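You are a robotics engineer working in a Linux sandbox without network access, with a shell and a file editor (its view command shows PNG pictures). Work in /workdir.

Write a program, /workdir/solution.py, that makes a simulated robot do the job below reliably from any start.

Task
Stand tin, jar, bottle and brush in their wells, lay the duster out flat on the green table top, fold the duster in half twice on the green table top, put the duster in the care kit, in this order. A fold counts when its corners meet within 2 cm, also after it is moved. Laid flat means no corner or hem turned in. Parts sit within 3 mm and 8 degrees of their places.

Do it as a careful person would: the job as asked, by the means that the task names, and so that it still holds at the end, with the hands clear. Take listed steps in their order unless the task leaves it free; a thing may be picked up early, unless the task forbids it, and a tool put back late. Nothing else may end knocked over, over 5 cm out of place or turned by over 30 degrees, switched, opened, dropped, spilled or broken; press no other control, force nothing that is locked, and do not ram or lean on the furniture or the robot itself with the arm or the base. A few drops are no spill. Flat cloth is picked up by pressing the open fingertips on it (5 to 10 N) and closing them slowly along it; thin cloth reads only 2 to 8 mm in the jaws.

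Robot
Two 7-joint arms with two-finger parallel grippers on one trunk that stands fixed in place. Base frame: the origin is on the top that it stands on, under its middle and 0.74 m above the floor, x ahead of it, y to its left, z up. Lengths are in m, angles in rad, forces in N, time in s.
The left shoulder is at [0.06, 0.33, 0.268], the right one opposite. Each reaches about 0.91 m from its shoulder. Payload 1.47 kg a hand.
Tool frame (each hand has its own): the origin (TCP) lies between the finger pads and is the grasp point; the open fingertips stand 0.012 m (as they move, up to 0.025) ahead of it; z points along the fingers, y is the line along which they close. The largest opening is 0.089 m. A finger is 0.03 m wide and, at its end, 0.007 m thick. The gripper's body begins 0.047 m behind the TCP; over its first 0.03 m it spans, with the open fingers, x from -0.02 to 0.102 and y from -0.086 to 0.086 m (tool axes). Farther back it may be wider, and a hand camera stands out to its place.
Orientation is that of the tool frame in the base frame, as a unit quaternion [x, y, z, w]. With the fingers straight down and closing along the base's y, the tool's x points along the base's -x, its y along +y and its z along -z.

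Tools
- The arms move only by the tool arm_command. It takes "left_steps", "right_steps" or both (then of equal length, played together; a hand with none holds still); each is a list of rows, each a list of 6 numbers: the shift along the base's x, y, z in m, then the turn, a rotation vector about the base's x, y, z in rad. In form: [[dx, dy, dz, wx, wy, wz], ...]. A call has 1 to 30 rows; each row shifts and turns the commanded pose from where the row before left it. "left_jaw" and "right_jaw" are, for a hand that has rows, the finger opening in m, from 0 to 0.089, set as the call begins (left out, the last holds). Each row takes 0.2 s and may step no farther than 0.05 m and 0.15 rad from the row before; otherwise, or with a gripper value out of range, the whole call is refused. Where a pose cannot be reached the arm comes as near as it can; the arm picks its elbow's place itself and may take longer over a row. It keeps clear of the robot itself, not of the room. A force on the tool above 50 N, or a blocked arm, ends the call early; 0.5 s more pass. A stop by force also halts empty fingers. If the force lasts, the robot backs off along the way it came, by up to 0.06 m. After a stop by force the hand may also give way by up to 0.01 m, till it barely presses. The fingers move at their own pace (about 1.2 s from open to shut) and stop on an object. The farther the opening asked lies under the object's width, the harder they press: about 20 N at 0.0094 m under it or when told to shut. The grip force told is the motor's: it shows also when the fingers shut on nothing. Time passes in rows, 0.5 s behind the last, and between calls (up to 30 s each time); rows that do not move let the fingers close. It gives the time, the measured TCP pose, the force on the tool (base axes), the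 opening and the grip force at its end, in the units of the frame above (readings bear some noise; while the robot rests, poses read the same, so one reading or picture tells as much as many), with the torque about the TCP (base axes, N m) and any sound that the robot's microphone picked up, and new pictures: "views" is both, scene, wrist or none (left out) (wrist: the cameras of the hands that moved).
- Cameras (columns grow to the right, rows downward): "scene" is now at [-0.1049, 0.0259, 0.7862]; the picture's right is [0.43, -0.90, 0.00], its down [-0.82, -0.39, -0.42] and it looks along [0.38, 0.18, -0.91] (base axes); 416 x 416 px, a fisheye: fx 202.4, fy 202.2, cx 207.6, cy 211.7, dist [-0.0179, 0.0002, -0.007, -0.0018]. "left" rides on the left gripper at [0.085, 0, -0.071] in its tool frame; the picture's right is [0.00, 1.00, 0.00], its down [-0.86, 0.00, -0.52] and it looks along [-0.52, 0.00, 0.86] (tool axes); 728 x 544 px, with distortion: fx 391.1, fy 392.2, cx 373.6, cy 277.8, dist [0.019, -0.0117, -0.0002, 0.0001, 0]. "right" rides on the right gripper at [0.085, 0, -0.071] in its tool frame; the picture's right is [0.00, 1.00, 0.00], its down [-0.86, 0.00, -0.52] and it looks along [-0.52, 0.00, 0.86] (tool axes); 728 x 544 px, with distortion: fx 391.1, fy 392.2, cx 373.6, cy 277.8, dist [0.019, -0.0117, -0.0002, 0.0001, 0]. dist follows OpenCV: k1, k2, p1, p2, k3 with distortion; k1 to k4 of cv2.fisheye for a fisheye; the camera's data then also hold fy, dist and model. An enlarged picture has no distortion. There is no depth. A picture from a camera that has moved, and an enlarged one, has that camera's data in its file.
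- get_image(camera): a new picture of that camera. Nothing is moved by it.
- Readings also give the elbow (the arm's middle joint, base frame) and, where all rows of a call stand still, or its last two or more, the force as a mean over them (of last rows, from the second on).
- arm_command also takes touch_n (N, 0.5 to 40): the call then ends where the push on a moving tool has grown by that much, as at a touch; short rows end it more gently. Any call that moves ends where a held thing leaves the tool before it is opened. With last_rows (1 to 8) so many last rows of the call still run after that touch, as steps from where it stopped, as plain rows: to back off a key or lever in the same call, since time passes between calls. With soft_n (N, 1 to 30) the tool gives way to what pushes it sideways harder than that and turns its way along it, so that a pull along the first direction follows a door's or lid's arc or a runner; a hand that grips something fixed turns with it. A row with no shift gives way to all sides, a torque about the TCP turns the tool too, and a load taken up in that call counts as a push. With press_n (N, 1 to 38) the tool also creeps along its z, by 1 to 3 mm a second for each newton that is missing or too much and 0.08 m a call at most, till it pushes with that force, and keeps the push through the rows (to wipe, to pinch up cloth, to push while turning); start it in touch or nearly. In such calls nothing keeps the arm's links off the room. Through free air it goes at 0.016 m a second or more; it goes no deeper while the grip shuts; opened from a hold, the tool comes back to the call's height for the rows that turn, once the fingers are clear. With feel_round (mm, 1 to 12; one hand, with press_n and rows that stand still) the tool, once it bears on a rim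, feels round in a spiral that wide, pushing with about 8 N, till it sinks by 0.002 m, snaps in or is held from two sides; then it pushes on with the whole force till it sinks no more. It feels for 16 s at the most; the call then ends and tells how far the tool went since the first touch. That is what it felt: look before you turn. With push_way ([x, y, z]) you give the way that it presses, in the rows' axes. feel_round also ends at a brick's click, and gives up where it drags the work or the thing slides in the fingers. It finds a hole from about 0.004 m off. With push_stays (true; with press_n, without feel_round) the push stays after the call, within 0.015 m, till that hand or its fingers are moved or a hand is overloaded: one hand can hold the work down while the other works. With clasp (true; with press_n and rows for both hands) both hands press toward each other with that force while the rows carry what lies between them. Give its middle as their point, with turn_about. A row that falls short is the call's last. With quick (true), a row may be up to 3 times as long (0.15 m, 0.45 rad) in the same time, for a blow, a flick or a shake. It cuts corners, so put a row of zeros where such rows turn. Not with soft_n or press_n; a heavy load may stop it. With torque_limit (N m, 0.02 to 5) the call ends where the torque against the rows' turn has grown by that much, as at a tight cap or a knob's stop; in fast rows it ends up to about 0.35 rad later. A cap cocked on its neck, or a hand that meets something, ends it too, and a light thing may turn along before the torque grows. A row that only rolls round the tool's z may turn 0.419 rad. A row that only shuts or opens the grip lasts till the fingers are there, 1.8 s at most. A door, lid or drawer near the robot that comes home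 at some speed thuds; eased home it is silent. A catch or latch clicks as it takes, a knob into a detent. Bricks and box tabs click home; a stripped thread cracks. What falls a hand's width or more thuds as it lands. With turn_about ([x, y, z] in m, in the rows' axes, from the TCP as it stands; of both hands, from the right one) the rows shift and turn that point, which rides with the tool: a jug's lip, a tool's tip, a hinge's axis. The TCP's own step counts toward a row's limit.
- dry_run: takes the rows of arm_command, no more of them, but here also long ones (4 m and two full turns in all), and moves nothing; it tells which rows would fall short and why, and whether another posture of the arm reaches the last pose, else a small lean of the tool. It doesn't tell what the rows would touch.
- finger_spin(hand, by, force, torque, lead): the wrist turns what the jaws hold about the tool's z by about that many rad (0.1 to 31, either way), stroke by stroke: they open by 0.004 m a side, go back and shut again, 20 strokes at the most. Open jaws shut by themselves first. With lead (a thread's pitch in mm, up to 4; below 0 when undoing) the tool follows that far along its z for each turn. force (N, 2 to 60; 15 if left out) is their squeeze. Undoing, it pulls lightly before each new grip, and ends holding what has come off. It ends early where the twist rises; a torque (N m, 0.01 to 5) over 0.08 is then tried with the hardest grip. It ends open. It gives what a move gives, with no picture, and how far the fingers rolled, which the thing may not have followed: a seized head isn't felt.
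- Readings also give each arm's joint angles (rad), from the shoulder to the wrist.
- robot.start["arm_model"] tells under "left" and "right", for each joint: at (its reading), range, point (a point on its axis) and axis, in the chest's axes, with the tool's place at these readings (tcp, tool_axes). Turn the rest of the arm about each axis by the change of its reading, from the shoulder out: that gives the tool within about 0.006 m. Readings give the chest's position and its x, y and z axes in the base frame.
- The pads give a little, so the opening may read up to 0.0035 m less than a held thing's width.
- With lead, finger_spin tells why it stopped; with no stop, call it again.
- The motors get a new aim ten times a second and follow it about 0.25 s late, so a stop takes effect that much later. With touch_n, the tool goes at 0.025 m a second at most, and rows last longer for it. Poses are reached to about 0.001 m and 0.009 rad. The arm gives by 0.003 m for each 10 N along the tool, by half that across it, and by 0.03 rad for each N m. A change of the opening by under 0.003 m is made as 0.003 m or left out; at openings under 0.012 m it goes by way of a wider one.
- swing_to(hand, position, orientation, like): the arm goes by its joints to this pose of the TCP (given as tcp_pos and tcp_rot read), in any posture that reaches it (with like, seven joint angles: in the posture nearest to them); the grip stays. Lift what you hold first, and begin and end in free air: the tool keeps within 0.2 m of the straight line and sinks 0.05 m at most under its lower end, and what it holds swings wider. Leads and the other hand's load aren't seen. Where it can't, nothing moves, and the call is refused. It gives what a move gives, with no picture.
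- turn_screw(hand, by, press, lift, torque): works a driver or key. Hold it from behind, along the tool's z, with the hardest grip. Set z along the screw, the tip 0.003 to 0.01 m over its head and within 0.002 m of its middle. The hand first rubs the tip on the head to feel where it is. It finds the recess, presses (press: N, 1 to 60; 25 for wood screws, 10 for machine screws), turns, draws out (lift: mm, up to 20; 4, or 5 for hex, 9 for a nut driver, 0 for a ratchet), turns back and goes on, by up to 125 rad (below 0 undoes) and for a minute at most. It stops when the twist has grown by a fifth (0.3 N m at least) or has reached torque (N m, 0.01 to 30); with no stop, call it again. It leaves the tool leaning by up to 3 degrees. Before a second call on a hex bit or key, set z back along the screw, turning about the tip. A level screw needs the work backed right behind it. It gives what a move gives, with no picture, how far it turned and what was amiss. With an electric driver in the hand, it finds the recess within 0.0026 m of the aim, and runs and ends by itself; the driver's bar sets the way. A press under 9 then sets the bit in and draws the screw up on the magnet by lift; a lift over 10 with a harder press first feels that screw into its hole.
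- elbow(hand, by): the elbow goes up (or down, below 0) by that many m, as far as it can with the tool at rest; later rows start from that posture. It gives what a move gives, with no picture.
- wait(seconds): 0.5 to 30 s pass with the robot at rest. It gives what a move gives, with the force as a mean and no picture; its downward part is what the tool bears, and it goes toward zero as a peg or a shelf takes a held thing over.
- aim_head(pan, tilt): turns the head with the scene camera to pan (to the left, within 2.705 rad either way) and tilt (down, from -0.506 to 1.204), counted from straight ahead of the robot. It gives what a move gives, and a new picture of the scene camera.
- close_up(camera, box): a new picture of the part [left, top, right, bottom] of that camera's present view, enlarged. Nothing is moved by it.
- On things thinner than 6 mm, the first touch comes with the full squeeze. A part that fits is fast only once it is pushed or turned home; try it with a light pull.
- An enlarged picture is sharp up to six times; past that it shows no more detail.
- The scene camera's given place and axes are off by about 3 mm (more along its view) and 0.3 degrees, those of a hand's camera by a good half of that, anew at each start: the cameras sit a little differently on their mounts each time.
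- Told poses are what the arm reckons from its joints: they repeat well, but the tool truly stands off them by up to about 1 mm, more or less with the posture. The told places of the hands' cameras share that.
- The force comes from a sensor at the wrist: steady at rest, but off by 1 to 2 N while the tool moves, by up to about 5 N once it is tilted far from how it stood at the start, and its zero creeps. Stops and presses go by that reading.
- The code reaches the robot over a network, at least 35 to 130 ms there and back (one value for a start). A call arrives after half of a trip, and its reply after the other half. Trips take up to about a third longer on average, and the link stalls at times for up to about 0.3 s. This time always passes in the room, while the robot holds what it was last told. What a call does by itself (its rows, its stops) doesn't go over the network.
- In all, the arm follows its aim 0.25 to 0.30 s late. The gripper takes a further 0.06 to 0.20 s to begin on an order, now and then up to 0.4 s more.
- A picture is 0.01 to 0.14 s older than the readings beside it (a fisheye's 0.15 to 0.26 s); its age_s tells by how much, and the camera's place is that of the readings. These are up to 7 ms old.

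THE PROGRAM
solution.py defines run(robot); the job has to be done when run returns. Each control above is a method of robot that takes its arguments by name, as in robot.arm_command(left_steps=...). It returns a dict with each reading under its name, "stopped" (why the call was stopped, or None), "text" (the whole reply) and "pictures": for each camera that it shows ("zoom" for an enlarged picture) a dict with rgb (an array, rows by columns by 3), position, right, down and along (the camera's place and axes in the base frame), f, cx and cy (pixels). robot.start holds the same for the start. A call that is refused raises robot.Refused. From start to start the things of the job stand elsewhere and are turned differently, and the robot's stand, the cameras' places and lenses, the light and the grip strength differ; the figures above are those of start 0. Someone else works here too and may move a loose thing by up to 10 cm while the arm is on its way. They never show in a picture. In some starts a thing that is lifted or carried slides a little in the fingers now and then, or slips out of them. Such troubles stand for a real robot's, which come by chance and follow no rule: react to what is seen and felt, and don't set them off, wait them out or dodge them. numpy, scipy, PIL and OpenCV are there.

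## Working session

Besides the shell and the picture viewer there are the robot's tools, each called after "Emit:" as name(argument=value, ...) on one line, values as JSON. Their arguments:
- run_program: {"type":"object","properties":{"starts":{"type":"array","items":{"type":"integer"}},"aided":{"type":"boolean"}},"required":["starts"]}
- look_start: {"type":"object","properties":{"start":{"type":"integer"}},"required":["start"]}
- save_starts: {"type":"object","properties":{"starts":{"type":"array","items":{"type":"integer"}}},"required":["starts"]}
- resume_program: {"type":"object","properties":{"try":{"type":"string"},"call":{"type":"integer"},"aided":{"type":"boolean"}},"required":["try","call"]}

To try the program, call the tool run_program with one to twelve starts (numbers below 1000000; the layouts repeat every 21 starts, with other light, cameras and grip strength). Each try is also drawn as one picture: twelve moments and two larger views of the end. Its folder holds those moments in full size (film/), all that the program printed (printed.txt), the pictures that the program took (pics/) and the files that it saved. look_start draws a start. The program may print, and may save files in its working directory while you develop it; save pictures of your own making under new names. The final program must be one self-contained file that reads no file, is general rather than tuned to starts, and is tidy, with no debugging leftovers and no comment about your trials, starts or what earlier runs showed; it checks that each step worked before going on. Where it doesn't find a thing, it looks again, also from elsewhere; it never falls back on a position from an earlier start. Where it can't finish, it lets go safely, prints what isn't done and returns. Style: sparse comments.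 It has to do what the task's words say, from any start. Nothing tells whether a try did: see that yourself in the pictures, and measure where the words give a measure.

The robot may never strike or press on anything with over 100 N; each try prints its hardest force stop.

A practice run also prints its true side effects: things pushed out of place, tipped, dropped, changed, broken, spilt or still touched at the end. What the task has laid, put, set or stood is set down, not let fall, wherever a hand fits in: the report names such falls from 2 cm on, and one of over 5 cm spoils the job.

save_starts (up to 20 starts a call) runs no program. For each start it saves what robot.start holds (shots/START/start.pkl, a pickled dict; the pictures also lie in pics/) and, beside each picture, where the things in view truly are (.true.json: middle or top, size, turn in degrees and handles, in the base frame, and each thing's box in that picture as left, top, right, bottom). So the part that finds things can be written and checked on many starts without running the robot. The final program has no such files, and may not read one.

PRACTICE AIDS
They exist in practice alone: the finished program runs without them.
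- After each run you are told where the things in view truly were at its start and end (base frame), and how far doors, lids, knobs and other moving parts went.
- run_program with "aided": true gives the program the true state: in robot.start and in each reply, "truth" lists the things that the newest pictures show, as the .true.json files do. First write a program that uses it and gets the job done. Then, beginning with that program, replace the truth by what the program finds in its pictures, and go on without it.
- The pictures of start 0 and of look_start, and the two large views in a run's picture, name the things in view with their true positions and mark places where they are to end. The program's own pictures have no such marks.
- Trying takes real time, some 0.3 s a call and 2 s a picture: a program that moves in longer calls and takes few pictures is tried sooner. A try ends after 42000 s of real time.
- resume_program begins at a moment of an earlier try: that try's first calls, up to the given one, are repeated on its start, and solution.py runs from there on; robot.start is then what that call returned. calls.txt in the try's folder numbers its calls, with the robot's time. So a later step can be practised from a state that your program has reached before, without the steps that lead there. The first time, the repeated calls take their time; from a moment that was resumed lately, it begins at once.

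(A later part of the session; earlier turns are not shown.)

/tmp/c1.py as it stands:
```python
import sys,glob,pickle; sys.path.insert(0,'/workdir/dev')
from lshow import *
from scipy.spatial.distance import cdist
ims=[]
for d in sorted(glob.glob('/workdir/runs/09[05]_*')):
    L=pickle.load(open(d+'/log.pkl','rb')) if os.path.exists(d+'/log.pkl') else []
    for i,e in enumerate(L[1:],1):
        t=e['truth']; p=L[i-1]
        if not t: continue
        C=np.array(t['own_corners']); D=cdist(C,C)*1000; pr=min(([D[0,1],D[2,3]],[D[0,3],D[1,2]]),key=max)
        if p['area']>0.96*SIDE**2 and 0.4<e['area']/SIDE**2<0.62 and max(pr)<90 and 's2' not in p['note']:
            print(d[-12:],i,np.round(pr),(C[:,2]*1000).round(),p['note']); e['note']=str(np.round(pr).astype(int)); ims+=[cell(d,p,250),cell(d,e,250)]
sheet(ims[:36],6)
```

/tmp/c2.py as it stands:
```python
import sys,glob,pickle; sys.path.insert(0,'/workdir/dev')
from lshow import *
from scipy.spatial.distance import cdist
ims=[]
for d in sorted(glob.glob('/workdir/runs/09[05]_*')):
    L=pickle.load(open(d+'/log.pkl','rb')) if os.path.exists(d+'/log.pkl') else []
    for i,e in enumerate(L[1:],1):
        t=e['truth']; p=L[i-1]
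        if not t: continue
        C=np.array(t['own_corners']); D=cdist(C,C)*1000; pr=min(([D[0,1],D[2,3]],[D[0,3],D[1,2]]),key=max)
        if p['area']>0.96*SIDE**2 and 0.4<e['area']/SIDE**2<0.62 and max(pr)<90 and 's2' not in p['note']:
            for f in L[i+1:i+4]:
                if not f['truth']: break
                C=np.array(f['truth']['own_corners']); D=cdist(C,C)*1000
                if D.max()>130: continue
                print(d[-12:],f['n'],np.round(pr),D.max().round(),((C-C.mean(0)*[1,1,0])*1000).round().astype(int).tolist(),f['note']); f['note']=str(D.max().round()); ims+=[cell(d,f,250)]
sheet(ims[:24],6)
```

```bash
cd /workdir; cat src/80_flatten.py; for f in dev/watch.py dev/c1.py dev/c2.py dev/c3.py dev/stats.py dev/y1.py dev/l.sh; do echo "#### $f"; cat $f; done
```

```text
# ---------------------------------------------------------------- laying the duster flat

SIGN = {"left": 1, "right": -1}
SPAN, HANG = 0.214, 0.25


def lane(rig):
    """The middle of the free strip of table beside the kit."""
    edge = placed(KIT_HALF * np.array([[1, 1], [1, -1], [-1, 1], [-1, -1]]), rig.kit)[:, 1].max()
    return max(edge + SIDE / 2 + 0.025, 0.12)


class Grip:
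    """A pinch in the midst of the cloth; the ridge that it raises runs along out."""

    force, low, clear, jaw = 9, 0.016, 0.36, 0.06

    def __init__(self, point, yaw):
        self.point, self.yaw, self.out = point, yaw, heading(yaw)

    def approach(self, rig, hand):
        return [level(rig, hand, at(self.point, z), self.yaw, opening)
                for z, opening in ((0.06, self.jaw), (self.low, self.jaw), (0.035, 0.0))]


class Hold(Grip):
    """A pinch across a corner. Its ridge keeps the tip from drooping, so that it does not land tucked under."""

    force, low, clear, jaw = 8, 0.008, 0.2, 0.046

    def __init__(self, corner, flip):
        depth = np.interp(np.degrees(corner.angle), [50, 90, 140], [0.048, 0.041, 0.03])
        super().__init__(corner.point + depth * corner.inward, angle_of(-corner.inward) + flip * np.pi)
        self.out = -corner.inward


def holds_at(corner):
    return [Hold(corner, flip) for flip in (0, 1)]


class Lay:
    """The way of two hands that hang the cloth from a corner each and draw it onto the table, the same face up.
    Toward the robot it is drawn in over the table's far edge, which turns out what is tucked under."""

    def __init__(self, rig, corners):
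        across = corners["left"].point - corners["right"].point
        self.rig, self.width = rig, norm(across)
        self.centre, self.turn = corners["right"].point + across / 2, wrap(np.pi / 2 - angle_of(across))
        self.way = np.sign(sum(corner.inward for corner in corners.values()) @ perp(across))
        self.hang, self.end = (HANG, rig.table[1] - 0.07) if self.way > 0 else (rig.table[1] - 0.06, rig.table[1] - 0.265)

    def out(self, hand):
        return unit([self.way, SIGN[hand]])

    def pose(self, hand, hold, share, centre, z, span):
        change = self.turn + wrap(angle_of(self.out(hand)) - angle_of(hold.out) - self.turn)
        point = centre + SIGN[hand] * span / 2 * heading(np.pi / 2 - (1 - share) * self.turn)
        return (leaning if z > 0.05 else level)(self.rig, hand, at(point, z), hold.yaw + share * change)

    def lift(self, hand, hold):
        hang, span = np.array([self.hang, lane(self.rig)]), np.clip(self.width - 0.095, 0.1, 0.2)
        return [self.pose(hand, hold, share, self.centre + (hang - self.centre) * share ** 2, z, span)
                for share, z in ((0.1, 0.17), (0.55, 0.27), (1, 0.3))]

    def draw(self, hand, hold, span, wipe):
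        edge = self.rig.table[1]
        path = ((edge + 0.015, 0.29), (edge + 0.015, 0.14), (edge - 0.1, 0.045)) if wipe else ((self.hang, 0.26),)
        return [self.pose(hand, hold, 1, np.array([x, lane(self.rig)]), z, span)
                for x, z in path + ((self.end + 0.012 * self.way, 0.03), (self.end, 0.008))]

    def errand(self, hand, hold):
        poses = hold.approach(self.rig, hand) + self.lift(hand, hold) + self.draw(hand, hold, SPAN, self.way < 0)
        aside = at(0.024 * self.out(hand) + [0.02 * self.way, 0], 0.0)
        poses += [(poses[-1][0] + aside + z * UP, poses[-1][1]) for z in (0.0, 0.08)]
        return Errand(self.rig, hand, poses, hold.jaw, True)


def lays(rig, pair):
    """The ways to lay the cloth from this pair of corners, the best first."""
    choices = [dict(zip(HANDS, pair[::order])) for order in (1, -1)]
    for lay, corners in sorted(((Lay(rig, corners), corners) for corners in choices), key=lambda c: abs(c[0].turn) + 0.6 * c[0].way):
        if abs(lay.turn) < 2.3:
            options = [[(hold, lay.errand(hand, hold)) for hold in holds_at(corners[hand])] for hand in HANDS]
            for (left, first), (right, second) in itertools.product(*options):
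                yield lay, dict(zip(HANDS, (left, right))), [first, second]


def spread(rig, pair):
    """Hang the cloth from two corners and draw it onto the table. False if the hands cannot get at them."""
    for lay, holds, errands in lays(rig, pair):
        if get_ready(rig, errands):
            break
    else:
        return False
    print('lay', lay.way, lay.way, round(lay.turn, 2), f'{np.degrees(lay.turn):.0f}')
    take_up(rig, errands, Hold.force)
    convey(rig, *stops_of(errands)[3:7])
    span = tighten(rig, norm(holds["left"].point - holds["right"].point) - 0.025, SPAN)
    wipe = lay.way < 0 and all(holding(rig, hand) for hand in HANDS) and any(firm(rig, hand) for hand in HANDS)
    print('span', round(span, 3), wipe, [(rig.opening(h), rig.state[h + '_finger_force']) for h in HANDS])
    convey(rig, *(dict(zip(HANDS, poses)) for poses in zip(*(lay.draw(hand, holds[hand], span, wipe) for hand in HANDS))))
    unpinch(rig, {hand: lay.out(hand) for hand in HANDS}, Hold.jaw + 0.002, 6, np.array([0.02 * lay.way, 0.0]))
    return True


def draw_out(rig, holds, ways):
    """Hang the cloth from one of these holds and draw it onto the table. False if no hand can get at any."""
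    far, near = rig.table[1] - 0.07, rig.table[1] - 0.33
    for way, hand, hold in itertools.product(ways, HANDS[::-1], holds):
        start, end = (near - 0.03, far) if way > 0 else (far, near)
        yaw = hold.yaw + wrap(angle_of([way, 0]) - angle_of(hold.out))
        poses = hold.approach(rig, hand) + [leaning(rig, hand, at(hold.point, hold.clear), hold.yaw)]
        poses += [leaning(rig, hand, np.array([start, lane(rig), z]), yaw) for z in (0.42, 0.35)]
        poses += [level(rig, hand, np.array([end + t * way, lane(rig), z]), yaw)
                  for t, z in ((0.012, 0.03), (0, 0.008), (0.03, 0.008), (0.03, 0.09))]
        errands = [Errand(rig, hand, poses, hold.jaw)]
        if get_ready(rig, errands):
            take_up(rig, errands, hold.force)
            convey(rig, *stops_of(errands)[3:-2])
            unpinch(rig, {hand: np.array([way, 0.0])}, hold.jaw, 6)
            rig.cloth = np.array([[(far + near) / 2, lane(rig)]])
            return True
    return False


def fetch(rig, outline):
    """Take the cloth wherever the fingers fit, and draw it onto the free part of the table."""
    points = outline.points[outline.depth[outline.mask] > 0.015]
    points = points[points[:, 0] < rig.table[1] - 0.05]
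    picks = points[rig.chance.permutation(len(points))[:24]]
    return any(draw_out(rig, [Grip(point, rig.kit[2] + k * np.pi / 2) for k in range(4)], (1, -1)) for point in picks)


def promise(outline, a, b, held):
    """How likely two corners of the outline are neighbouring corners of the cloth, or lead to them."""
    distance, middle = norm(a.point - b.point), (a.point + b.point) / 2
    fit = np.interp(distance, [0.13, 0.22, SIDE - 0.02, SIDE + 0.012, SIDE + 0.04], [0.0, 0.5, 1.0, 1.0, 0.0])
    again = sum(any(norm(corner.point - point) < 0.07 for point in held) for corner in (a, b))
    if outline.area > 0.9 * SIDE ** 2:
        worth = (1.0, 0.95, 0.85)[again] * np.interp(unit(middle - outline.centre) @ heading(0.8), [0.0, 0.5], [1.0, 0.4])
    else:
        worth = (1.0, 0.9, 0.2)[again]
    return a.quality * b.quality * worth * fit * np.interp(outline.waviness(a, b), [0.008, 0.03], [1.0, 0.7])


def lies_flat(outline, patience):
    if outline.area < 0.98 * SIDE ** 2:
        return False
    widths, play = outline.widths(), 0.0007 * patience
    return widths.min() > max(np.percentile(widths, 80) - 0.007, SIDE - 0.002) - play and outline.shortfalls().max() < 0.005 + play


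def lay_anew(rig, outline, held, one_handed):
    """Hang the cloth from its best corners and lay it down; gives the points where it was let go."""
    if box(KIT_HALF)(local(outline.points, rig.kit)).mean() > 0.3 and fetch(rig, outline):
        return []
    share = outline.area / SIDE ** 2
    pairs = [(promise(outline, *pair, held) * rig.chance.uniform(0.85, 1.0), pair)
             for pair in itertools.combinations(outline.corners, 2)]
    pairs = [pair for score, pair in sorted(pairs, key=lambda entry: -entry[0]) if score > 0]
    if not one_handed and any(spread(rig, pair) for pair in pairs[:5]):
        return [tips(rig, hand)[:2] for hand in HANDS]
    corners = sorted(outline.corners, key=lambda corner: -corner.quality ** 2 * norm(corner.point - outline.centre)
                     * rig.chance.uniform(0.8, 1.0))
    if not any(draw_out(rig, holds_at(corner), (1, -1) if corner.inward[0] < 0 else (-1, 1)) for corner in corners):
        fetch(rig, outline)
    return []


def flatten(rig, anew=False):
    """Gives the outline of the duster, laid flat; with anew it is laid afresh, however it lies."""
    best, stalls, held, near_misses = 0.0, 0, [], 0
    for _ in range(30):
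        try:
            outline = overlook(rig)
            share = outline.area / SIDE ** 2
            if not anew and lies_flat(outline, min(near_misses, 4)):
                return outline
            anew, near_misses = False, near_misses + (share > 0.97)
            best, stalls = (share, 0) if share > best + 0.05 else (best, stalls + 1)
            held = lay_anew(rig, outline, held, share < 0.28 or stalls > 3 and share < 0.6)
            best *= bool(held)
        except Retry as trouble:
            print(trouble)
            release(rig)
    raise GiveUp("the duster is not laid flat")


#### dev/watch.py
# wraps the cloth steps to log what they saw and chose
import pickle, os
harness.quiet(globals())
LOG=[]
def _truth(rig):
    try: return rig.robot.thing('duster')
    except Exception: return None
def _wrap():
    G=globals(); o0=G['overlook']
    def overlook(rig,*a,**k):
        o=o0(rig,*a,**k); t=_truth(rig); cam=[c for c in rig.state['pictures']][0]
        LOG.append(dict(kit=rig.kit,table=rig.table,mask=np.packbits(o.mask),grid=(o.grid[0,0],o.mask.shape),pic=f'rec/{rig.robot.n:03d}_{cam}.png',n=rig.robot.n,rim=o.rim,area=o.area,corners=[(c.point,c.inward,c.quality) for c in o.corners],truth=t,marks=[],note=''))
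        print(f'look n={rig.robot.n} area {o.area/SIDE**2:.3f} sides',(sides_of(o.quad())*1000).round().astype(int),t and t['lies_open'],((o.shortfalls()*1000).round(),(o.widths().min(1)*1000).round(),(o.widths().max(1)*1000).round()) if o.area>0.9*SIDE**2 else ''); save(); return o
    G['overlook']=overlook
    p0=G['pinch']
    def pinch(rig,slides,force,*a,**k):
        if LOG: LOG[-1]['marks']+=[(h,tips(rig,h)[:2]) for h in slides]
        r=p0(rig,slides,force,*a,**k); print('pinched n=',rig.robot.n,[rig.opening(h) for h in slides]); note(' '.join(f'{h[0]}{rig.opening(h)*1000:.1f}'+'w'*(rig.state[h+'_finger_force']<12) for h in slides)); return r
    G['pinch']=pinch
    d0=G['spread']
    def spread(rig,*a):
        ok=d0(rig,*a)
        if not ok: note('x')
        return ok
    G['spread']=spread
    t0=G['tighten']
    def tighten(rig,*a):
        s=t0(rig,*a); note(f's{s*1000:.0f}'); return s
    G['tighten']=tighten
_p=print
def print(*a):
    _p(*a)
    if a[0]=='lay': note(('F' if a[1]>0 else 'N')+('=' if a[1]==a[2] else 'f')+a[4])
    elif a[0]=='span': note('W'*bool(a[2])+'!'*(min(v[0] for v in a[3])<0.0004))
    elif isinstance(a[0],Retry): note('['+str(a[0])[4:16]+']')
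def note(s):
    if LOG: LOG[-1]['note']+=' '+s; save()
def save(): pickle.dump(LOG,open('log.pkl','wb'))
_wrap()
def start(robot):
    robot=harness.Spy(robot); g=Lookout(robot); return robot,g
def resumed(robot):
    """A rig for a resumed try, with the items in their wells."""
    import json
    robot,g=start(robot); robot.tag='cloth'; i=int(os.getcwd().split('start')[-1])%21
    f=pickle.load(open(f'/workdir/shots/{i}/start.pkl','rb')); st=g.state; g.state=f; g.find_table(); g.state=st
    T=json.load(open(f'/workdir/shots/{i}/pics/000_scene.true.json')); T=T if isinstance(T,list) else T.get('things',T)
    k=[t for t in T if t['name']=='care kit' and 'centre' in t][0]; g.kit=np.r_[k['centre'][:2],np.radians(k['yaw'])]
    for it in ITEMS: g.filled.add(it.name); g.note(it,upright(placed(it.well,g.kit),g.kit[2],WELL_FLOOR))
    return robot,g
def snap(g,*cams):
    keep=g.state.get('pictures')
    for c in cams: g.call('get_image',camera=c)
    g.state['pictures']=keep
def zoom(g,pt,half=45):
    v=g.look('scene'); u=v.project(np.array(pt)); g.call('close_up',camera='scene',box=[int(u[0]-half),int(u[1]-half),int(u[0]+half),int(u[1]+half)])
def corners(robot): return np.array(robot.thing('duster')['own_corners'])
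def true_pair(o,robot,which):
    C=corners(robot)[:,:2]; k=np.argsort(C[:,0]); k=k[:2] if which=='near' else k[2:] if which=='far' else which
    return [min(o.corners,key=lambda c:norm(c.point-C[i])) for i in k]
def meet(robot):
    C=corners(robot); d=cdist(C,C)*1000
    pairs=min(([d[0,1],d[2,3]],[d[0,3],d[1,2]]),key=max)
    return f'pairs {np.round(pairs).astype(int).tolist()} all {d.max():.0f} top {robot.thing("duster")["top_z"]}'
def check(g,label,h=0.36):
    o=measure(g,h); r=cv2.minAreaRect(o.rim.astype(np.float32))[1]; m=meet(g.robot)
    print(label,'n=',g.robot.n,m,'box',np.round(np.array(r)*1000)); note(m[6:].split(' top')[0].replace(' ','')); return o
def stage(g,label,hands):
    snap(g,'scene'); p=np.mean([tips(g,h) for h in hands],0)
    print(label,np.round(p*1000).astype(int).tolist(),str(np.round((corners(g.robot)-at(p,0))*1000).astype(int).tolist()).replace(' ',''),(sides_of(corners(g.robot))*1000).round(),[round(float(g.aims[h][1][2,0]),2) for h in hands])
def stepwise():
    def hang_and_lay(rig,errands,outline,way,force,reach):
        if not errands or not get_ready(rig,errands): return False
        stage(rig,'over',HANDS); take_up(rig,errands,force,tries=2); stage(rig,'pinch',HANDS); S=stops_of(errands)
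        play(rig,*S[3:-5],step=0.02); stage(rig,'hang',HANDS)
        play(rig,*S[-5:-1],step=0.02)
        rig.cloth=np.mean([tips(rig,h)[:2] for h in HANDS],0)[None]-0.055*way; tip_over(rig,way,reach); return True
    globals()['hang_and_lay']=hang_and_lay
def rel(g,label,pic=False,half=40):
    p=np.mean([tips(g,h) for h in HANDS],0)
    if pic: zoom(g,p*[1,1,0.5]+[-0.02,0,0],half)
    else: snap(g,'scene')
    print(label,np.round(p*1000).astype(int).tolist(),str(np.round((corners(g.robot)-at(p,0))*1000).astype(int).tolist()).replace(' ',''))
def both(g,d,step=0.02,**k):
    play(g,{h:(g.aims[h][0]+d,g.aims[h][1]) for h in HANDS},step=step,**k)
def wzoom(g,hand,pt,half=0.03):
    v=g.look(hand); u=v.project(np.array(pt)); h=half*v.focal[0]/norm(pt-v.eye)
    g.call('close_up',camera=hand,box=[int(max(0,u[0]-h)),int(max(0,u[1]-h)),int(min(727,u[0]+h)),int(min(543,u[1]+h))])
def cs(g,label):
    snap(g,'scene'); C=corners(g.robot); print(label,str(np.round(C*1000).astype(int).tolist()).replace(' ',''),(sides_of(C)*1000).round())
def pair_stops(g,way,path):
    """rigid pair from where it is: (centre xy, z, roll)"""
    mid=np.mean([tips(g,h) for h in HANDS],0); base=g.__dict__.setdefault('base',None) or {h:(g.aims[h][0]-mid,g.aims[h][1]) for h in HANDS}; g.base=base
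    S=[]
    for xy,z,roll in path:
        T=turned(at(roll*perp(way),0.0)); S.append({h:(at(np.array(xy),z)+T@base[h][0],T@base[h][1]) for h in HANDS})
    return S
def withdraw(g,jaw=0.02):
    g.glide({h:[(g.aims[h][0]-d*g.aims[h][1][:,2]+z*UP,g.aims[h][1]) for d,z in ((0,0),(0,0),(0.01,0),(0.02,0),(0.035,0),(0.06,0.01),(0.08,0.03))] for h in HANDS},{h:jaw for h in HANDS})
def wipe_in(g,y,roll=0.55,top=0.17):
    X=g.table[1]; way=np.array([-1.,0]); g.base=None
    S=pair_stops(g,way,[((X+0.015,y),top,roll),((X+0.01,y),0.06,roll),((X-0.05,y),0.03,roll),((X-0.17,y),0.016,roll),((X-0.19,y),0.012,roll)])
    play(g,*S[:2],step=0.02); rel(g,'beyond'); play(g,*S[2:],step=0.02); rel(g,'landed'); withdraw(g); g.cloth=np.array([[X-0.13,y]])
def mm(v): return str(np.round(np.array(v)*1000).astype(int).tolist()).replace(' ','')
def rep(g,label,way=None):
    C=corners(g.robot); D3=cdist(C,C)*1000; D2=cdist(C[:,:2],C[:,:2])*1000
    if D2.max()>150:
        pr=min(([(0,1),(2,3)],[(0,3),(1,2)]),key=lambda p:max(D2[a] for a in p)); s=' '.join(f'{a}{b}:{D2[a,b]:.0f}/{D3[a,b]:.0f}{mm(C[a]-C[b])}' for a,b in pr)
    else: s=f'{D2.max():.0f}/{D3.max():.0f} {mm(C-C.mean(0)*[1,1,0])}'
    print(label,s,'top',g.robot.thing('duster')['top_z']); note(label+' '+s.split(' [')[0][:30]); return C
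def seen(g,label,h=0.33):
    o=measure(g,h); rep(g,label+mm(o.size())); return o
#### dev/c1.py
import sys; sys.path.insert(0,'/workdir/dev')
import harness,traceback,time; harness.load(globals()); exec(open('/workdir/dev/watch.py').read())
def st(g,label,*cams):
    snap(g,*(cams or ('scene',))); print(label,'n',g.robot.n,mm(corners(g.robot)),'tips',mm([tips(g,h) for h in HANDS]),mm([g.opening(h)*10 for h in HANDS]))
_t=Scoop.take
def _take(s):
    ok=_t(s); st(s.rig,f'took {s.hand} tilt {s.tilt} edge {s.rig.edge:.4f} {ok}'); return ok
Scoop.take=_take
_s=slip_out
def slip_out(g,hands):
    st(g,'down'); _s(g,hands); st(g,'off')
_c=convey
def convey(g,*stops,step=0.03):
    if len(stops[0])==2: return _c(g,*stops,step=step)
    for k in range(0,len(stops),2): _c(g,*stops[k:k+2],step=step); st(g,f'pack{k}','scene')
def run(robot):
    robot,g=resumed(robot); g.berth=0.008; g.cloth=np.array([[0.45,0.12]])
    g.mounts={'left':np.array([1.1,-0.2,-5,-0.4,-1.2,-0.8])/1000,'right':np.array([0.6,-0.8,0.9,2,0,-0.1])/1000}
    try:
        overlook(g); o=overlook(g); side=np.median(o.widths()); print('side',side,g.edges,mm(o.frame()),mm(corners(robot)))
        persist(g,Piece(g,o,0.0),fold,side,True); o=seen(g,'F1',0.39)
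        persist(g,Piece(g,o,-np.pi/2),fold,side,False); o=seen(g,'F2',0.32)
        persist(g,Piece(g,o,-np.pi/2),pack,side); o=seen(g,'tray',0.32); print(mm(local(corners(robot),g.kit)-TRAY),g.edges)
    except Exception: print('CRASH',traceback.format_exc()[-900:].replace('\n',' '))
#### dev/c2.py
import sys; sys.path.insert(0,'/workdir/dev')
import harness,traceback,time; harness.load(globals()); exec(open('/workdir/dev/watch.py').read())
def st(g,label,*cams):
    snap(g,*(cams or ('scene',))); print(label,'n',g.robot.n,mm(corners(g.robot)),'tips',mm([tips(g,h) for h in HANDS]),mm([g.opening(h)*10 for h in HANDS]))
_t=Scoop.take
def _take(s):
    ok=_t(s); st(s.rig,f'took {s.hand} tilt {s.tilt} edge {s.rig.edge:.4f} {ok}'); return ok
Scoop.take=_take
_s=slip_out
def slip_out(g,hands):
    st(g,'down'); _s(g,hands); st(g,'off')
_c=convey
def convey(g,*stops,step=0.03):
    for k in range(0,len(stops),3): _c(g,*stops[k:k+3],step=step); st(g,f'c{k}','right' if k else 'scene')
def run(robot):
    robot,g=resumed(robot); g.berth=0.008; g.cloth=np.array([[0.45,0.12]])
    g.mounts={'left':np.array([1.1,-0.2,-5,-0.4,-1.2,-0.8])/1000,'right':np.array([0.6,-0.8,0.9,2,0,-0.1])/1000}
    try:
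        side=0.288; g.cloth=np.array([[0.48,0.1]]); g.edges=[0.5995]*2; o=overlook(g,0.395); P=Piece(g,o,0.0); P.lengths=np.array([[0.294],[0.290]]); P.area=0.5*side**2; P.note(o,0.0)
        persist(g,P,fold,side,False); o=seen(g,'F2',0.32)
        persist(g,Piece(g,o,-np.pi/2),pack,side); o=seen(g,'tray',0.32); print(mm(local(corners(robot),g.kit)-TRAY))
    except Exception: print('CRASH',traceback.format_exc()[-900:].replace('\n',' '))
#### dev/c3.py
import sys; sys.path.insert(0,'/workdir/dev')
import harness,traceback,time; harness.load(globals()); exec(open('/workdir/dev/watch.py').read())
def st(g,label,*cams):
    snap(g,*(cams or ('scene',))); print(label,'n',g.robot.n,mm(corners(g.robot)),'tips',mm([tips(g,h) for h in HANDS]),mm([g.opening(h)*10 for h in HANDS]),g.robot.thing('duster')['top_z'])
_s=slip_out
def slip_out(g,hands):
    st(g,'down','left','right'); y=np.mean([tips(g,h)[1] for h in HANDS]); x=tips(g,'right')[0]
    _s(g,['left']); st(g,'left off','left','right')
    for yaw in (np.pi,0.0):
        poses=[tip_pose(np.array([x+0.105,y+0.008,z]),turned([-0.0,0,0])@down(yaw),0.07) for z in (0.1,0.035)]
        if can_play(g,*[{'left':p} for p in poses]): break
    print('yaw',yaw)
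    play(g,*[{'left':p} for p in poses],jaws={'left':0.07}); st(g,'over','left','right'); press(g,['left'],5); st(g,'pressed','right')
    _s(g,['right']); st(g,'right off','right'); g.shift('left',0.07*UP,step=0.015); st(g,'off','right')
def run(robot):
    robot,g=resumed(robot); g.berth=0.008
    g.mounts={'left':np.array([1.1,-0.2,-5,-0.4,-1.2,-0.8])/1000,'right':np.array([0.6,-0.8,0.9,2,0,-0.1])/1000}
    try:
        side=0.288; g.cloth=np.array([[0.48,0.1]]); g.edges=[0.5995]*2; o=overlook(g,0.395); P=Piece(g,o,0.0); P.lengths=np.array([[0.294],[0.290]]); P.area=0.5*side**2; P.note(o,0.0)
        fold(g,P,side,False); o=seen(g,'F2',0.32)
    except Exception: print('CRASH',traceback.format_exc()[-900:].replace('\n',' '))
#### dev/stats.py
import sys; sys.path.insert(0,'/workdir/dev')
import harness,traceback,time; harness.load(globals()); exec(open('/workdir/dev/watch.py').read())
LIMIT=4200
def run(robot):
    robot,g=start(robot); g.find_table(); t0=time.time(); say=lambda *a:(print(*a),_bp(*a)); import builtins; _bp=lambda *a:None
    def stage(label):
        LOG[-1]['stage']=label; save()
    f0=is_folded
    def folded(o,size,play):
        label='strip' if size[1]>0.2 else 'tray' if box(TRAY_HALF,TRAY)(local(o.centre,g.kit)) else 'packet'
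        C=corners(robot); d=cdist(C,C); err=min(max(d[0,1],d[2,3]),max(d[0,3],d[1,2])) if label=='strip' else d.max()
        print('CHECK',label,'n=',robot.n,meet(robot),'excess',((o.size()-size)*1000).round(),'fill',round(o.area/np.prod(size),2),f0(o,size,play))
        LOG[-1].update(stage=label,size=size,err=err); note(f'{label} {err*1000:.0f}')
        return err<0.03 and label!='tray'
    globals()['is_folded']=folded
    l0=flatten
    def flat(rig,anew=False):
        if time.time()-t0>LIMIT: raise GiveUp('time')
        o=l0(rig,anew); stage('flat'); print('FLAT n=',robot.n,(sides_of(corners(robot))*1000).round(),round(time.time()-t0)); return o
    globals()['flatten']=flat
    o0=overlook
    def look(rig,*a):
        if time.time()-t0>LIMIT+900: raise GiveUp('time')
        return o0(rig,*a)
    globals()['overlook']=look
    h0=hang_and_lay
    def hang(rig,errands,outline,way,force,reach):
        reach=reach*(rig.chance.random()<0.5); ok=h0(rig,errands,outline,way,force,reach)
        if ok: print('SLING',way.round(2),reach,robot.n); LOG[-1].update(way=way,reach=reach); save()
        return ok
    globals()['hang_and_lay']=hang
    try:
        try:
            for item in ITEMS: stand(g,item)
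        except GiveUp as e: print('GIVEUP',e)
        print('items done n=',robot.n); robot.tag='cloth'; g.berth=0.008
        g.park('right'); g.calibrate('left',np.array([min(g.kit[0],0.4),max(g.kit[1]+0.06,-0.1)]))
        put_away(g)
    except GiveUp as e: print('GIVEUP',e)
    except Exception: print('CRASH',traceback.format_exc()[-600:].replace('\n',' '))
#### dev/y1.py
import sys; sys.path.insert(0,'/workdir/dev')
import harness,traceback,time; harness.load(globals()); exec(open('/workdir/dev/watch.py').read())
def show(g,hand,pt,label,half=0.05):
    wzoom(g,hand,at(pt,0.005),half); C=corners(g.robot); print(label,(C*1000).round().astype(int).tolist(),g.opening(hand))
def bend_back(g,o,k,depth=0.09,z=0.035):
    F=o.frame(); out=unit(F[k]-o.centre); hinge=F[k]-max(o.shortfalls()[k],0.0205)*out
    for hand,flip in itertools.product(HANDS,(1,-1)):
        yaw=angle_of(out)+flip*np.pi/2
        pts=[(0,0.06,0.044),(0,0.007,0.044),(-0.004,0.02,0),(-0.03,0.05,0),(-0.06,0.052,0),(-depth,z,0),(-0.06,0.052,0),(-0.03,0.05,0),(0.002,0.018,0)]
        R=down(yaw,pitch_for(g,hand,at(hinge,0.0),yaw))
        e=Errand(g,hand,[tip_pose(at(hinge+t*out,h),R,w) for t,h,w in pts],0.044)
        if get_ready(g,[e]): break
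    else: print('no way'); return
    print('hinge',hinge,out,R[:,2]); S=stops_of([e]); show(g,hand,hinge,'over'); descend(g,S[2]); g.set_jaws({hand:0.005}); g.set_jaws({hand:0.0}); show(g,hand,hinge,'shut')
    play(g,*S[3:7],step=0.02); snap(g,'scene'); print('bent',(corners(g.robot)*1000).round().astype(int).tolist(),g.opening(hand),(tips(g,hand)*1000).round())
    play(g,*S[7:],step=0.02); snap(g,'scene')
    g.set_jaws({hand:0.04}); g.shift(hand,0.06*UP,step=0.02); show(g,hand,hinge,'done')
def run(robot):
    robot,g=resumed(robot); g.cloth=np.array([[0.45,0.12]])
    try:
        overlook(g); o=overlook(g); k=o.shortfalls().argmax(); bend_back(g,o,k)
        o=overlook(g); cs(g,'end')
    except Exception: print('CRASH',traceback.format_exc()[-900:])
#### dev/l.sh
grep -hE '^## .|^      > [^s]' /workdir/runs/$1*/trace.txt | cut -c4-${2:-200}
```

```bash
cd /workdir; cat dev/harness.py; ls runs | tail -32 | tr '\n' ' '; ls runs/119*; ls runs/119*/rec | tail -5; tail -12 runs/120*/calls.txt | cut -c1-250
```

```text
"""Loads the program from src/ and wraps the robot to log and record."""
import glob, pickle, time, sys, os
import numpy as np, cv2
np.set_printoptions(precision=4, suppress=True, linewidth=170)
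def source():
    return ''.join(open(f).read() for f in sorted(glob.glob('/workdir/src/*.py')))
def load(ns):
    src=source()
    path=os.path.abspath('prog.py') if '/runs/' in os.getcwd() else '/tmp/prog.py'
    open(path,'w').write(src)
    exec(compile(src,path,'exec'),ns)
class Spy:
    def __init__(s,robot,loud=False):
        s.loud=loud; s.robot=robot; s.Refused=robot.Refused; s.start=dict(robot.start); s.n=0; s.t0=time.time(); s.tag=''; s.truth=s.start.get('truth'); s.last=s.start; s.k=0
        if 'arm_model' not in s.start:
            s.start['arm_model']=pickle.load(open('/workdir/shots/0/start.pkl','rb'))['arm_model']
        os.makedirs('rec',exist_ok=True)
    def __getattr__(s,name):
        def f(**kw):
            try: r=getattr(s.robot,name)(**kw)
            except s.Refused as e:
                open('trace.txt','a').write(f'   REFUSED {name} {str(e)[:300]}\n'); raise
            s.n+=1; s.last={**s.last,**r}
            if r.get('truth'): s.truth=r['truth']
            extra=[l for l in r['text'].split('\n') if not l.startswith(('clock','left_','right_','chest','head','hardest','stops so','left joints','right joints'))]
            hs=[h for h in('left','right') if h+'_steps' in kw or kw.get('hand')==h]
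            opts={k:(round(v,4) if isinstance(v,float) else v) for k,v in kw.items() if k not in('left_steps','right_steps','like','position','orientation','hand','box')}
            msg=f"[{s.n} t={r.get('clock')} {time.time()-s.t0:.0f}s] {name} {opts}"
            for h in hs:
                if h+'_tcp_pos' in r: msg+=f" {h[0].upper()} n={len(kw.get(h+'_steps',[]))} p={r[h+'_tcp_pos']} F={r[h+'_contact_force']} o={r[h+'_opening']}/{r[h+'_finger_force']}"
            if extra and name not in('get_image','close_up'): msg+='\n      > '+' | '.join(extra).replace("the force on the tool changed by as much as was asked; the commanded pose now lies on the row's line, as far along as the tool got","touch")[:400]
            for c,p in r.get('pictures',{}).items():
                s.k+=1; fn=f'rec/{s.n:03d}_{c}'
                cv2.imwrite(fn+'.png',p['rgb'][...,::-1])
                pickle.dump(({k:v for k,v in p.items() if k!='rgb'},{k:v for k,v in s.last.items() if k not in('pictures','text','arm_model')},s.tag),open(fn+'.pkl','wb'))
                for t in r.get('truth',[]):
                    if t['name']=='duster' and s.tag.startswith('cloth'): msg+=f"\n      cloth {t['own_corners']} open {t['lies_open']} top {t['top_z']} "+str({k:v for k,v in t.items() if k not in('own_corners','lies_open','top_z','name','corners','centre','box')})
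            (print(msg,flush=True) if s.loud else 0); open('trace.txt','a').write(msg+'\n'+''.join(f"      q{h[0]} {r.get(h+'_joint angles')}\n" for h in hs))
            return r
        return f
    def thing(s,name):
        return next(t for t in s.truth if name in t['name'])
def rec(fn):
    p,st,tag=pickle.load(open(fn[:-4]+'.pkl','rb')); p['rgb']=np.ascontiguousarray(cv2.imread(fn[:-4]+'.png')[...,::-1]); return p,st,tag
def quiet(ns):
    def p(*a): open('trace.txt','a').write('## '+' '.join(str(x) for x in a)+'\n')
    ns['print']=p
095_start133 095_start134 095_start135 095_start137 095_start138 095_start143 095_start145 096_start134 097_start134 098_start134 099_start134 100_start134 101_start129 102_start130 103_start130 104_start130 105_start134 106_start130 107_start130 108_start130 109_start130 110_start130 111_start130 112_start130 113_start130 114_start130 115_start130 116_start130 117_start130 118_start130 119_start130 120_start130 calls.txt
film
film.png
log.pkl
pics
printed.txt
prog.py
rec
solution.py
trace.txt
098_scene.png
103_left.pkl
103_left.png
105_left.pkl
105_left.png
409 780.9 s arm_command
410 782.1 s arm_command
411 788.2 s arm_command
412 789.7 s arm_command
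413 790.9 s arm_command
414 792.1 s arm_command
415 793.4 s arm_command
416 800.3 s arm_command
417 805.1 s arm_command
418 805.2 s get_image
419 805.4 s get_image
420 808.1 s arm_command
```

```bash
cd /workdir; cat dev/smoke.py dev/k7.py dev/sub.py dev/sum.py dev/wp.py dev/zz.py; ls dev | tr '\n' ' '
```

```text
import sys; sys.path.insert(0,'/workdir/dev')
import harness,pickle,glob,time,os,collections,numpy as np
src=open('/workdir/dev/fake.py').read().replace('from fit1 import *','')
harness.load(globals()); exec(src)
def outline_of(e):
    if 'mask' in e:
        o,shape=e['grid']; G=np.stack(np.meshgrid(*[np.arange(n)*CELL for n in shape],indexing='ij'),-1)+o
        return Outline(G,np.unpackbits(e['mask'])[:shape[0]*shape[1]].reshape(shape).astype(bool))
    G=plan_grid(e['rim'].mean(0),0.3,CELL); m=np.zeros(G.shape[:2],np.uint8)
    cv2.fillPoly(m,[((e['rim']-G[0,0])/CELL).round().astype(np.int32)[:,::-1]],1); return Outline(G,m>0)
def square(c,yaw,half=SIDE/2+0.002):
    G=plan_grid(c,0.25,CELL); return Outline(G,box(half)(local(G,np.r_[c,yaw])))
class Kin2(Kin):
    def out(s):
        r=super().out()
        for h in HANDS: r.update({h+'_opening':max(s.o[h],0.0015),h+'_finger_force':20,h+'_contact_force':[0,0,0]})
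        return r
def kin2(i):
    g0=rig_for(i); g=Lookout(Kin2(i)); g.table,g.kit,g.things=g0.table,g0.kit,g0.things; g.berth=0.008; g.look=lambda cam:None; return g
def logs(pat): return [(int(d.split('start')[-1])%21,e) for d in sorted(glob.glob('/workdir/runs/'+pat)) if glob.glob(d+'/log.pkl') for e in pickle.load(open(d+'/log.pkl','rb'))]
def terms(g,hand,q,opening,partner):
    arm=g.arms[hand]; upper,lower,tool=arm.spheres(q,opening); moving=np.vstack([upper[5:],lower,tool]); things=list(g.things.values())
    T=dict(wall=g.table[3]-0.005-(moving[:,1]+moving[:,3]).max(),trunk=gap(moving,TRUNK)-0.015,utrunk=gap(upper[5:],TRUNK)-0.032,partner=gap(moving,partner)-0.01,
      tool_arm=gap(tool,partner[:ARM_BEADS])-0.035,arm_tool=gap(moving[:-len(tool)],partner[ARM_BEADS:])-0.035,self=gap(np.vstack([lower[3:],tool]),upper[:9])-0.01,
      slack=(arm.slack(q)-0.04)/10,far=g.table[1]+0.18-(tool[:,0]+tool[:,3]).max(),things=gap(tool,np.vstack(things))-0.004 if things else 1,
      ground=(tool[:,2]-tool[:,3]*0.9-g.ground(tool)).min()+0.002,low=(lower[:,2]-lower[:,3]-g.ground(lower)).min()-0.025)
    k=min(T,key=T.get); return k,round(float(T[k]),3)
def why(g,stops,q=None,opening=0.01,start=None):
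    q=dict(q or {h:g.joints(h) for h in HANDS}); paths=together(start or {h:g.aims[h] for h in stops[0]},*stops); worst=(1,)
    for n,poses in enumerate(zip(*paths.values())):
        for h,pose in zip(paths,poses):
            q[h]=g.arms[h].advance(q[h],*pose)
            if q[h] is None: return ('unreachable',h,n,pose[0].round(3),worst)
        for h in paths:
            k,v=terms(g,h,q[h],opening,g.body(other(h),q[other(h)],opening)); worst=min(worst,(v,k,h,n,tuple(paths[h][n][0].round(3).tolist()),q[h].round(1).tolist() if k=='slack' else ''))
    return worst
def hem(o,n): return sorted(o.corners,key=lambda c:-c.point@np.array(n))[:2]
def why1(g,e):
    out=[]; arm=g.arms[e.hand]
    for q in g.postures(e.hand,*e.poses[0],e.jaw,NOBODY):
        sw=arm.swivel(q); res='ok'
        for k in range(1,len(e.poses)):
            for pose in line(e.poses[k-1],e.poses[k]):
                q=arm.advance(q,*pose)
                if q is None: res=f'unreach@{k}'; break
                n,v=terms(g,e.hand,q,e.jaw if k<3 else 0.01,NOBODY)
                if v<0: res=f'{n}@{k}'+(str(np.argmin(np.minimum(q-arm.limits[:,0],arm.limits[:,1]-q))) if n=='slack' else ''); break
                if e.hand=='left' and not(abs(q[1])>0.25 and q[3]<2.84+0.4*np.clip(abs(q[1])-0.3,0,0.3)): res=f'q@{k}{q[[0,1,3]].round(1)}'; break
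            if res!='ok': break
        out.append(f'{sw:.1f}:{res}')
    return ' '.join(out[:3])
def rect(c,yaw,half):
    G=plan_grid(c,0.25,CELL); return Outline(G,box(half)(local(G,np.r_[c,yaw])))
if __name__=='__main__':
    L=iter([e for i,e in logs('049_start4')][:8]+[logs('058_start4')[1][1]])
    def overlook(rig,*a):
        o=outline_of(next(L)); print('look',round(o.area/SIDE**2,2),(o.shortfalls()*1000).round()); return o
    t=time.time()
    try: flatten(kin2(4))
    except StopIteration: print('end')
    print(time.time()-t)
exec(open('/workdir/dev/smoke.py').read().split("if __name__")[0])
side=0.289
def check_unmoved(*a): pass
def press(*a,**k): pass
for i in map(int,sys.argv[1:]):
    t=time.time(); g=kin2(i); g.edges=[0.5485 if i in (1,8,17,19) else 0.5985]; half=[0,0]
    _slide=globals().setdefault('slide0',slide)
    def slide(rig,a,ya,b,yb):
        global cur
        ok=_slide(rig,a,ya,b,yb); c=placed(local(cur[:2],np.r_[a,ya]),np.r_[b,yb]); cur=np.r_[c,cur[2]+(yb-ya)*0.965]; return ok
    def overlook(rig,*a):
        view_from_above(rig,np.clip(cur[:2],[0.3,-0.32],[0.5,0.25]),a[0]); return rect(cur[:2],cur[2],np.array(half))
    try:
        cur=np.array([0.4,lane(g),0.05]); half=[side/2,side/2]; fold(g,Piece(g,overlook(g,0.4),0.0),side,True); print(i,'F1',end=' ')
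        cur=np.r_[g.cloth[0],0]; half=[side/4,side/2]; fold(g,Piece(g,overlook(g,0.4),-np.pi/2),side,False); print('F2',end=' ')
        cur=np.r_[g.cloth[0],0]; half=[side/4,side/4]; pack(g,Piece(g,overlook(g,0.32),-np.pi/2),side); print('packed',end=' ')
    except Retry as e: print(i,e,end=' ')
    print(''.join(g.robot.log).count('m'),''.join(g.robot.log).count('S'),round(time.time()-t),flush=True)
def sub(f,a,b):
    f=f if f.startswith('/') else '/workdir/'+f
    s=open(f).read(); assert s.count(a)==1,(f,a,s.count(a)); open(f,'w').write(s.replace(a,b))
def between(f,a,b,new):
    f='/workdir/'+f; s=open(f).read(); i=s.index(a); k=s.index(b,i) if b else len(s); open(f,'w').write(s[:i]+new+s[k:])
import sys,glob,pickle,numpy as np,re
SIDE=0.289
for d in sorted(glob.glob(f'/workdir/runs/{sys.argv[1]}_start*'),key=lambda d:int(d.split('start')[-1])):
    try: L=pickle.load(open(d+'/log.pkl','rb'))
    except Exception: L=[]
    T=open(d+'/trace.txt').read()
    s=' '.join(f"{e['area']/SIDE**2*100:.0f}"+(e['note'].replace('  ',' ') if len(sys.argv)>2 else ''.join(re.findall(r' ([NF])=',e['note'])))+('*' if e.get('stage')=='flat' else '') for e in L)
    print(d.split('start')[-1],s,'|',' '.join(re.findall(r'## ((?:GIVEUP|CRASH).{0,60})',T)),set(re.findall(r'(\w+ \w+ leant on something, up to \d+)',T)) or '')
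"""wp.py cols px run first: wrist pictures in order"""
import sys,glob; sys.path.insert(0,'/workdir/dev')
from lshow import *
px=int(sys.argv[2]); fs=sorted(glob.glob(f'/workdir/runs/{sys.argv[3]}*/rec/*.png')); a=sys.argv[4:]
num=lambda f:int(f.split('/')[-1][:3])
fs=[f for f in fs if (num(f)>=int(a[0]) if len(a)==1 else str(num(f)) in a)]
ims=[]
for f in fs:
    im=cv2.resize(cv2.imread(f),(px,px*3//4),interpolation=cv2.INTER_AREA); cv2.putText(im,f.split('/')[-1][:5],(2,12),0,0.4,(255,255,255),1); ims.append(im)
sheet(ims,int(sys.argv[1]))
"""zz.py cols half px run:n[:x,y,z] ... : scene crops round the cloth / wrist pictures"""
import sys,glob; sys.path.insert(0,'/workdir/dev')
import harness,cv2,numpy as np
harness.load(globals())
cols,half,px=map(int,sys.argv[1:4]); T=[]
for a in sys.argv[4:]:
    run,ns=a.split(':')[:2]
    for n in ns.split(','):
        f=glob.glob(f'/workdir/runs/{run}*/rec/{int(n):03d}_*.png')[0]; p,st,_=harness.rec(f); im=p['rgb'][...,::-1]
        if 'scene' in f:
            v=View(p); o=((im[...,2]>1.3*im[...,1])&(im[...,1]>1.5*im[...,0])&(im[...,2]>120)); l,c=ndimage.label(o); o=l==1+np.bincount(l.ravel())[1:].argmax(); y,x=np.argwhere(o).mean(0).astype(int)
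            im=im[max(0,y-half):y+half,max(0,x-half):x+half]
        else: im=im[:,92:636]
        im=cv2.resize(im,(px,px),interpolation=cv2.INTER_CUBIC); cv2.putText(im,f'{run}:{n}',(2,14),0,0.5,(255,255,255),1); T.append(im)
T+=[T[0]*0]*(-len(T)%cols); cv2.imwrite('/workdir/viz/m.png',np.vstack([np.hstack(T[i:i+cols]) for i in range(0,len(T),cols)]))
__pycache__ body.py bundle.py c1.py c2.py c3.py colours.py cshow.py ctx.sh edgecol.py exp.py fake.py feas.py find1.py fit1.py flatfit.py fold.py full.py geo.py harness.py k4.py k5.py k6.py k7.py kin.py kitmeas.py l.sh lay.py lib.py lshow.py mirror.py mont.py notes.sh old old_flatten.txt old_fold.txt old_hands.txt old_sling.txt oshow.py pin.py seat1.py smoke.py stats.py sub.py sum.py tr.sh watch.py wp.py ws.py y1.py y2.py y3.py zs.py zz.py 
```

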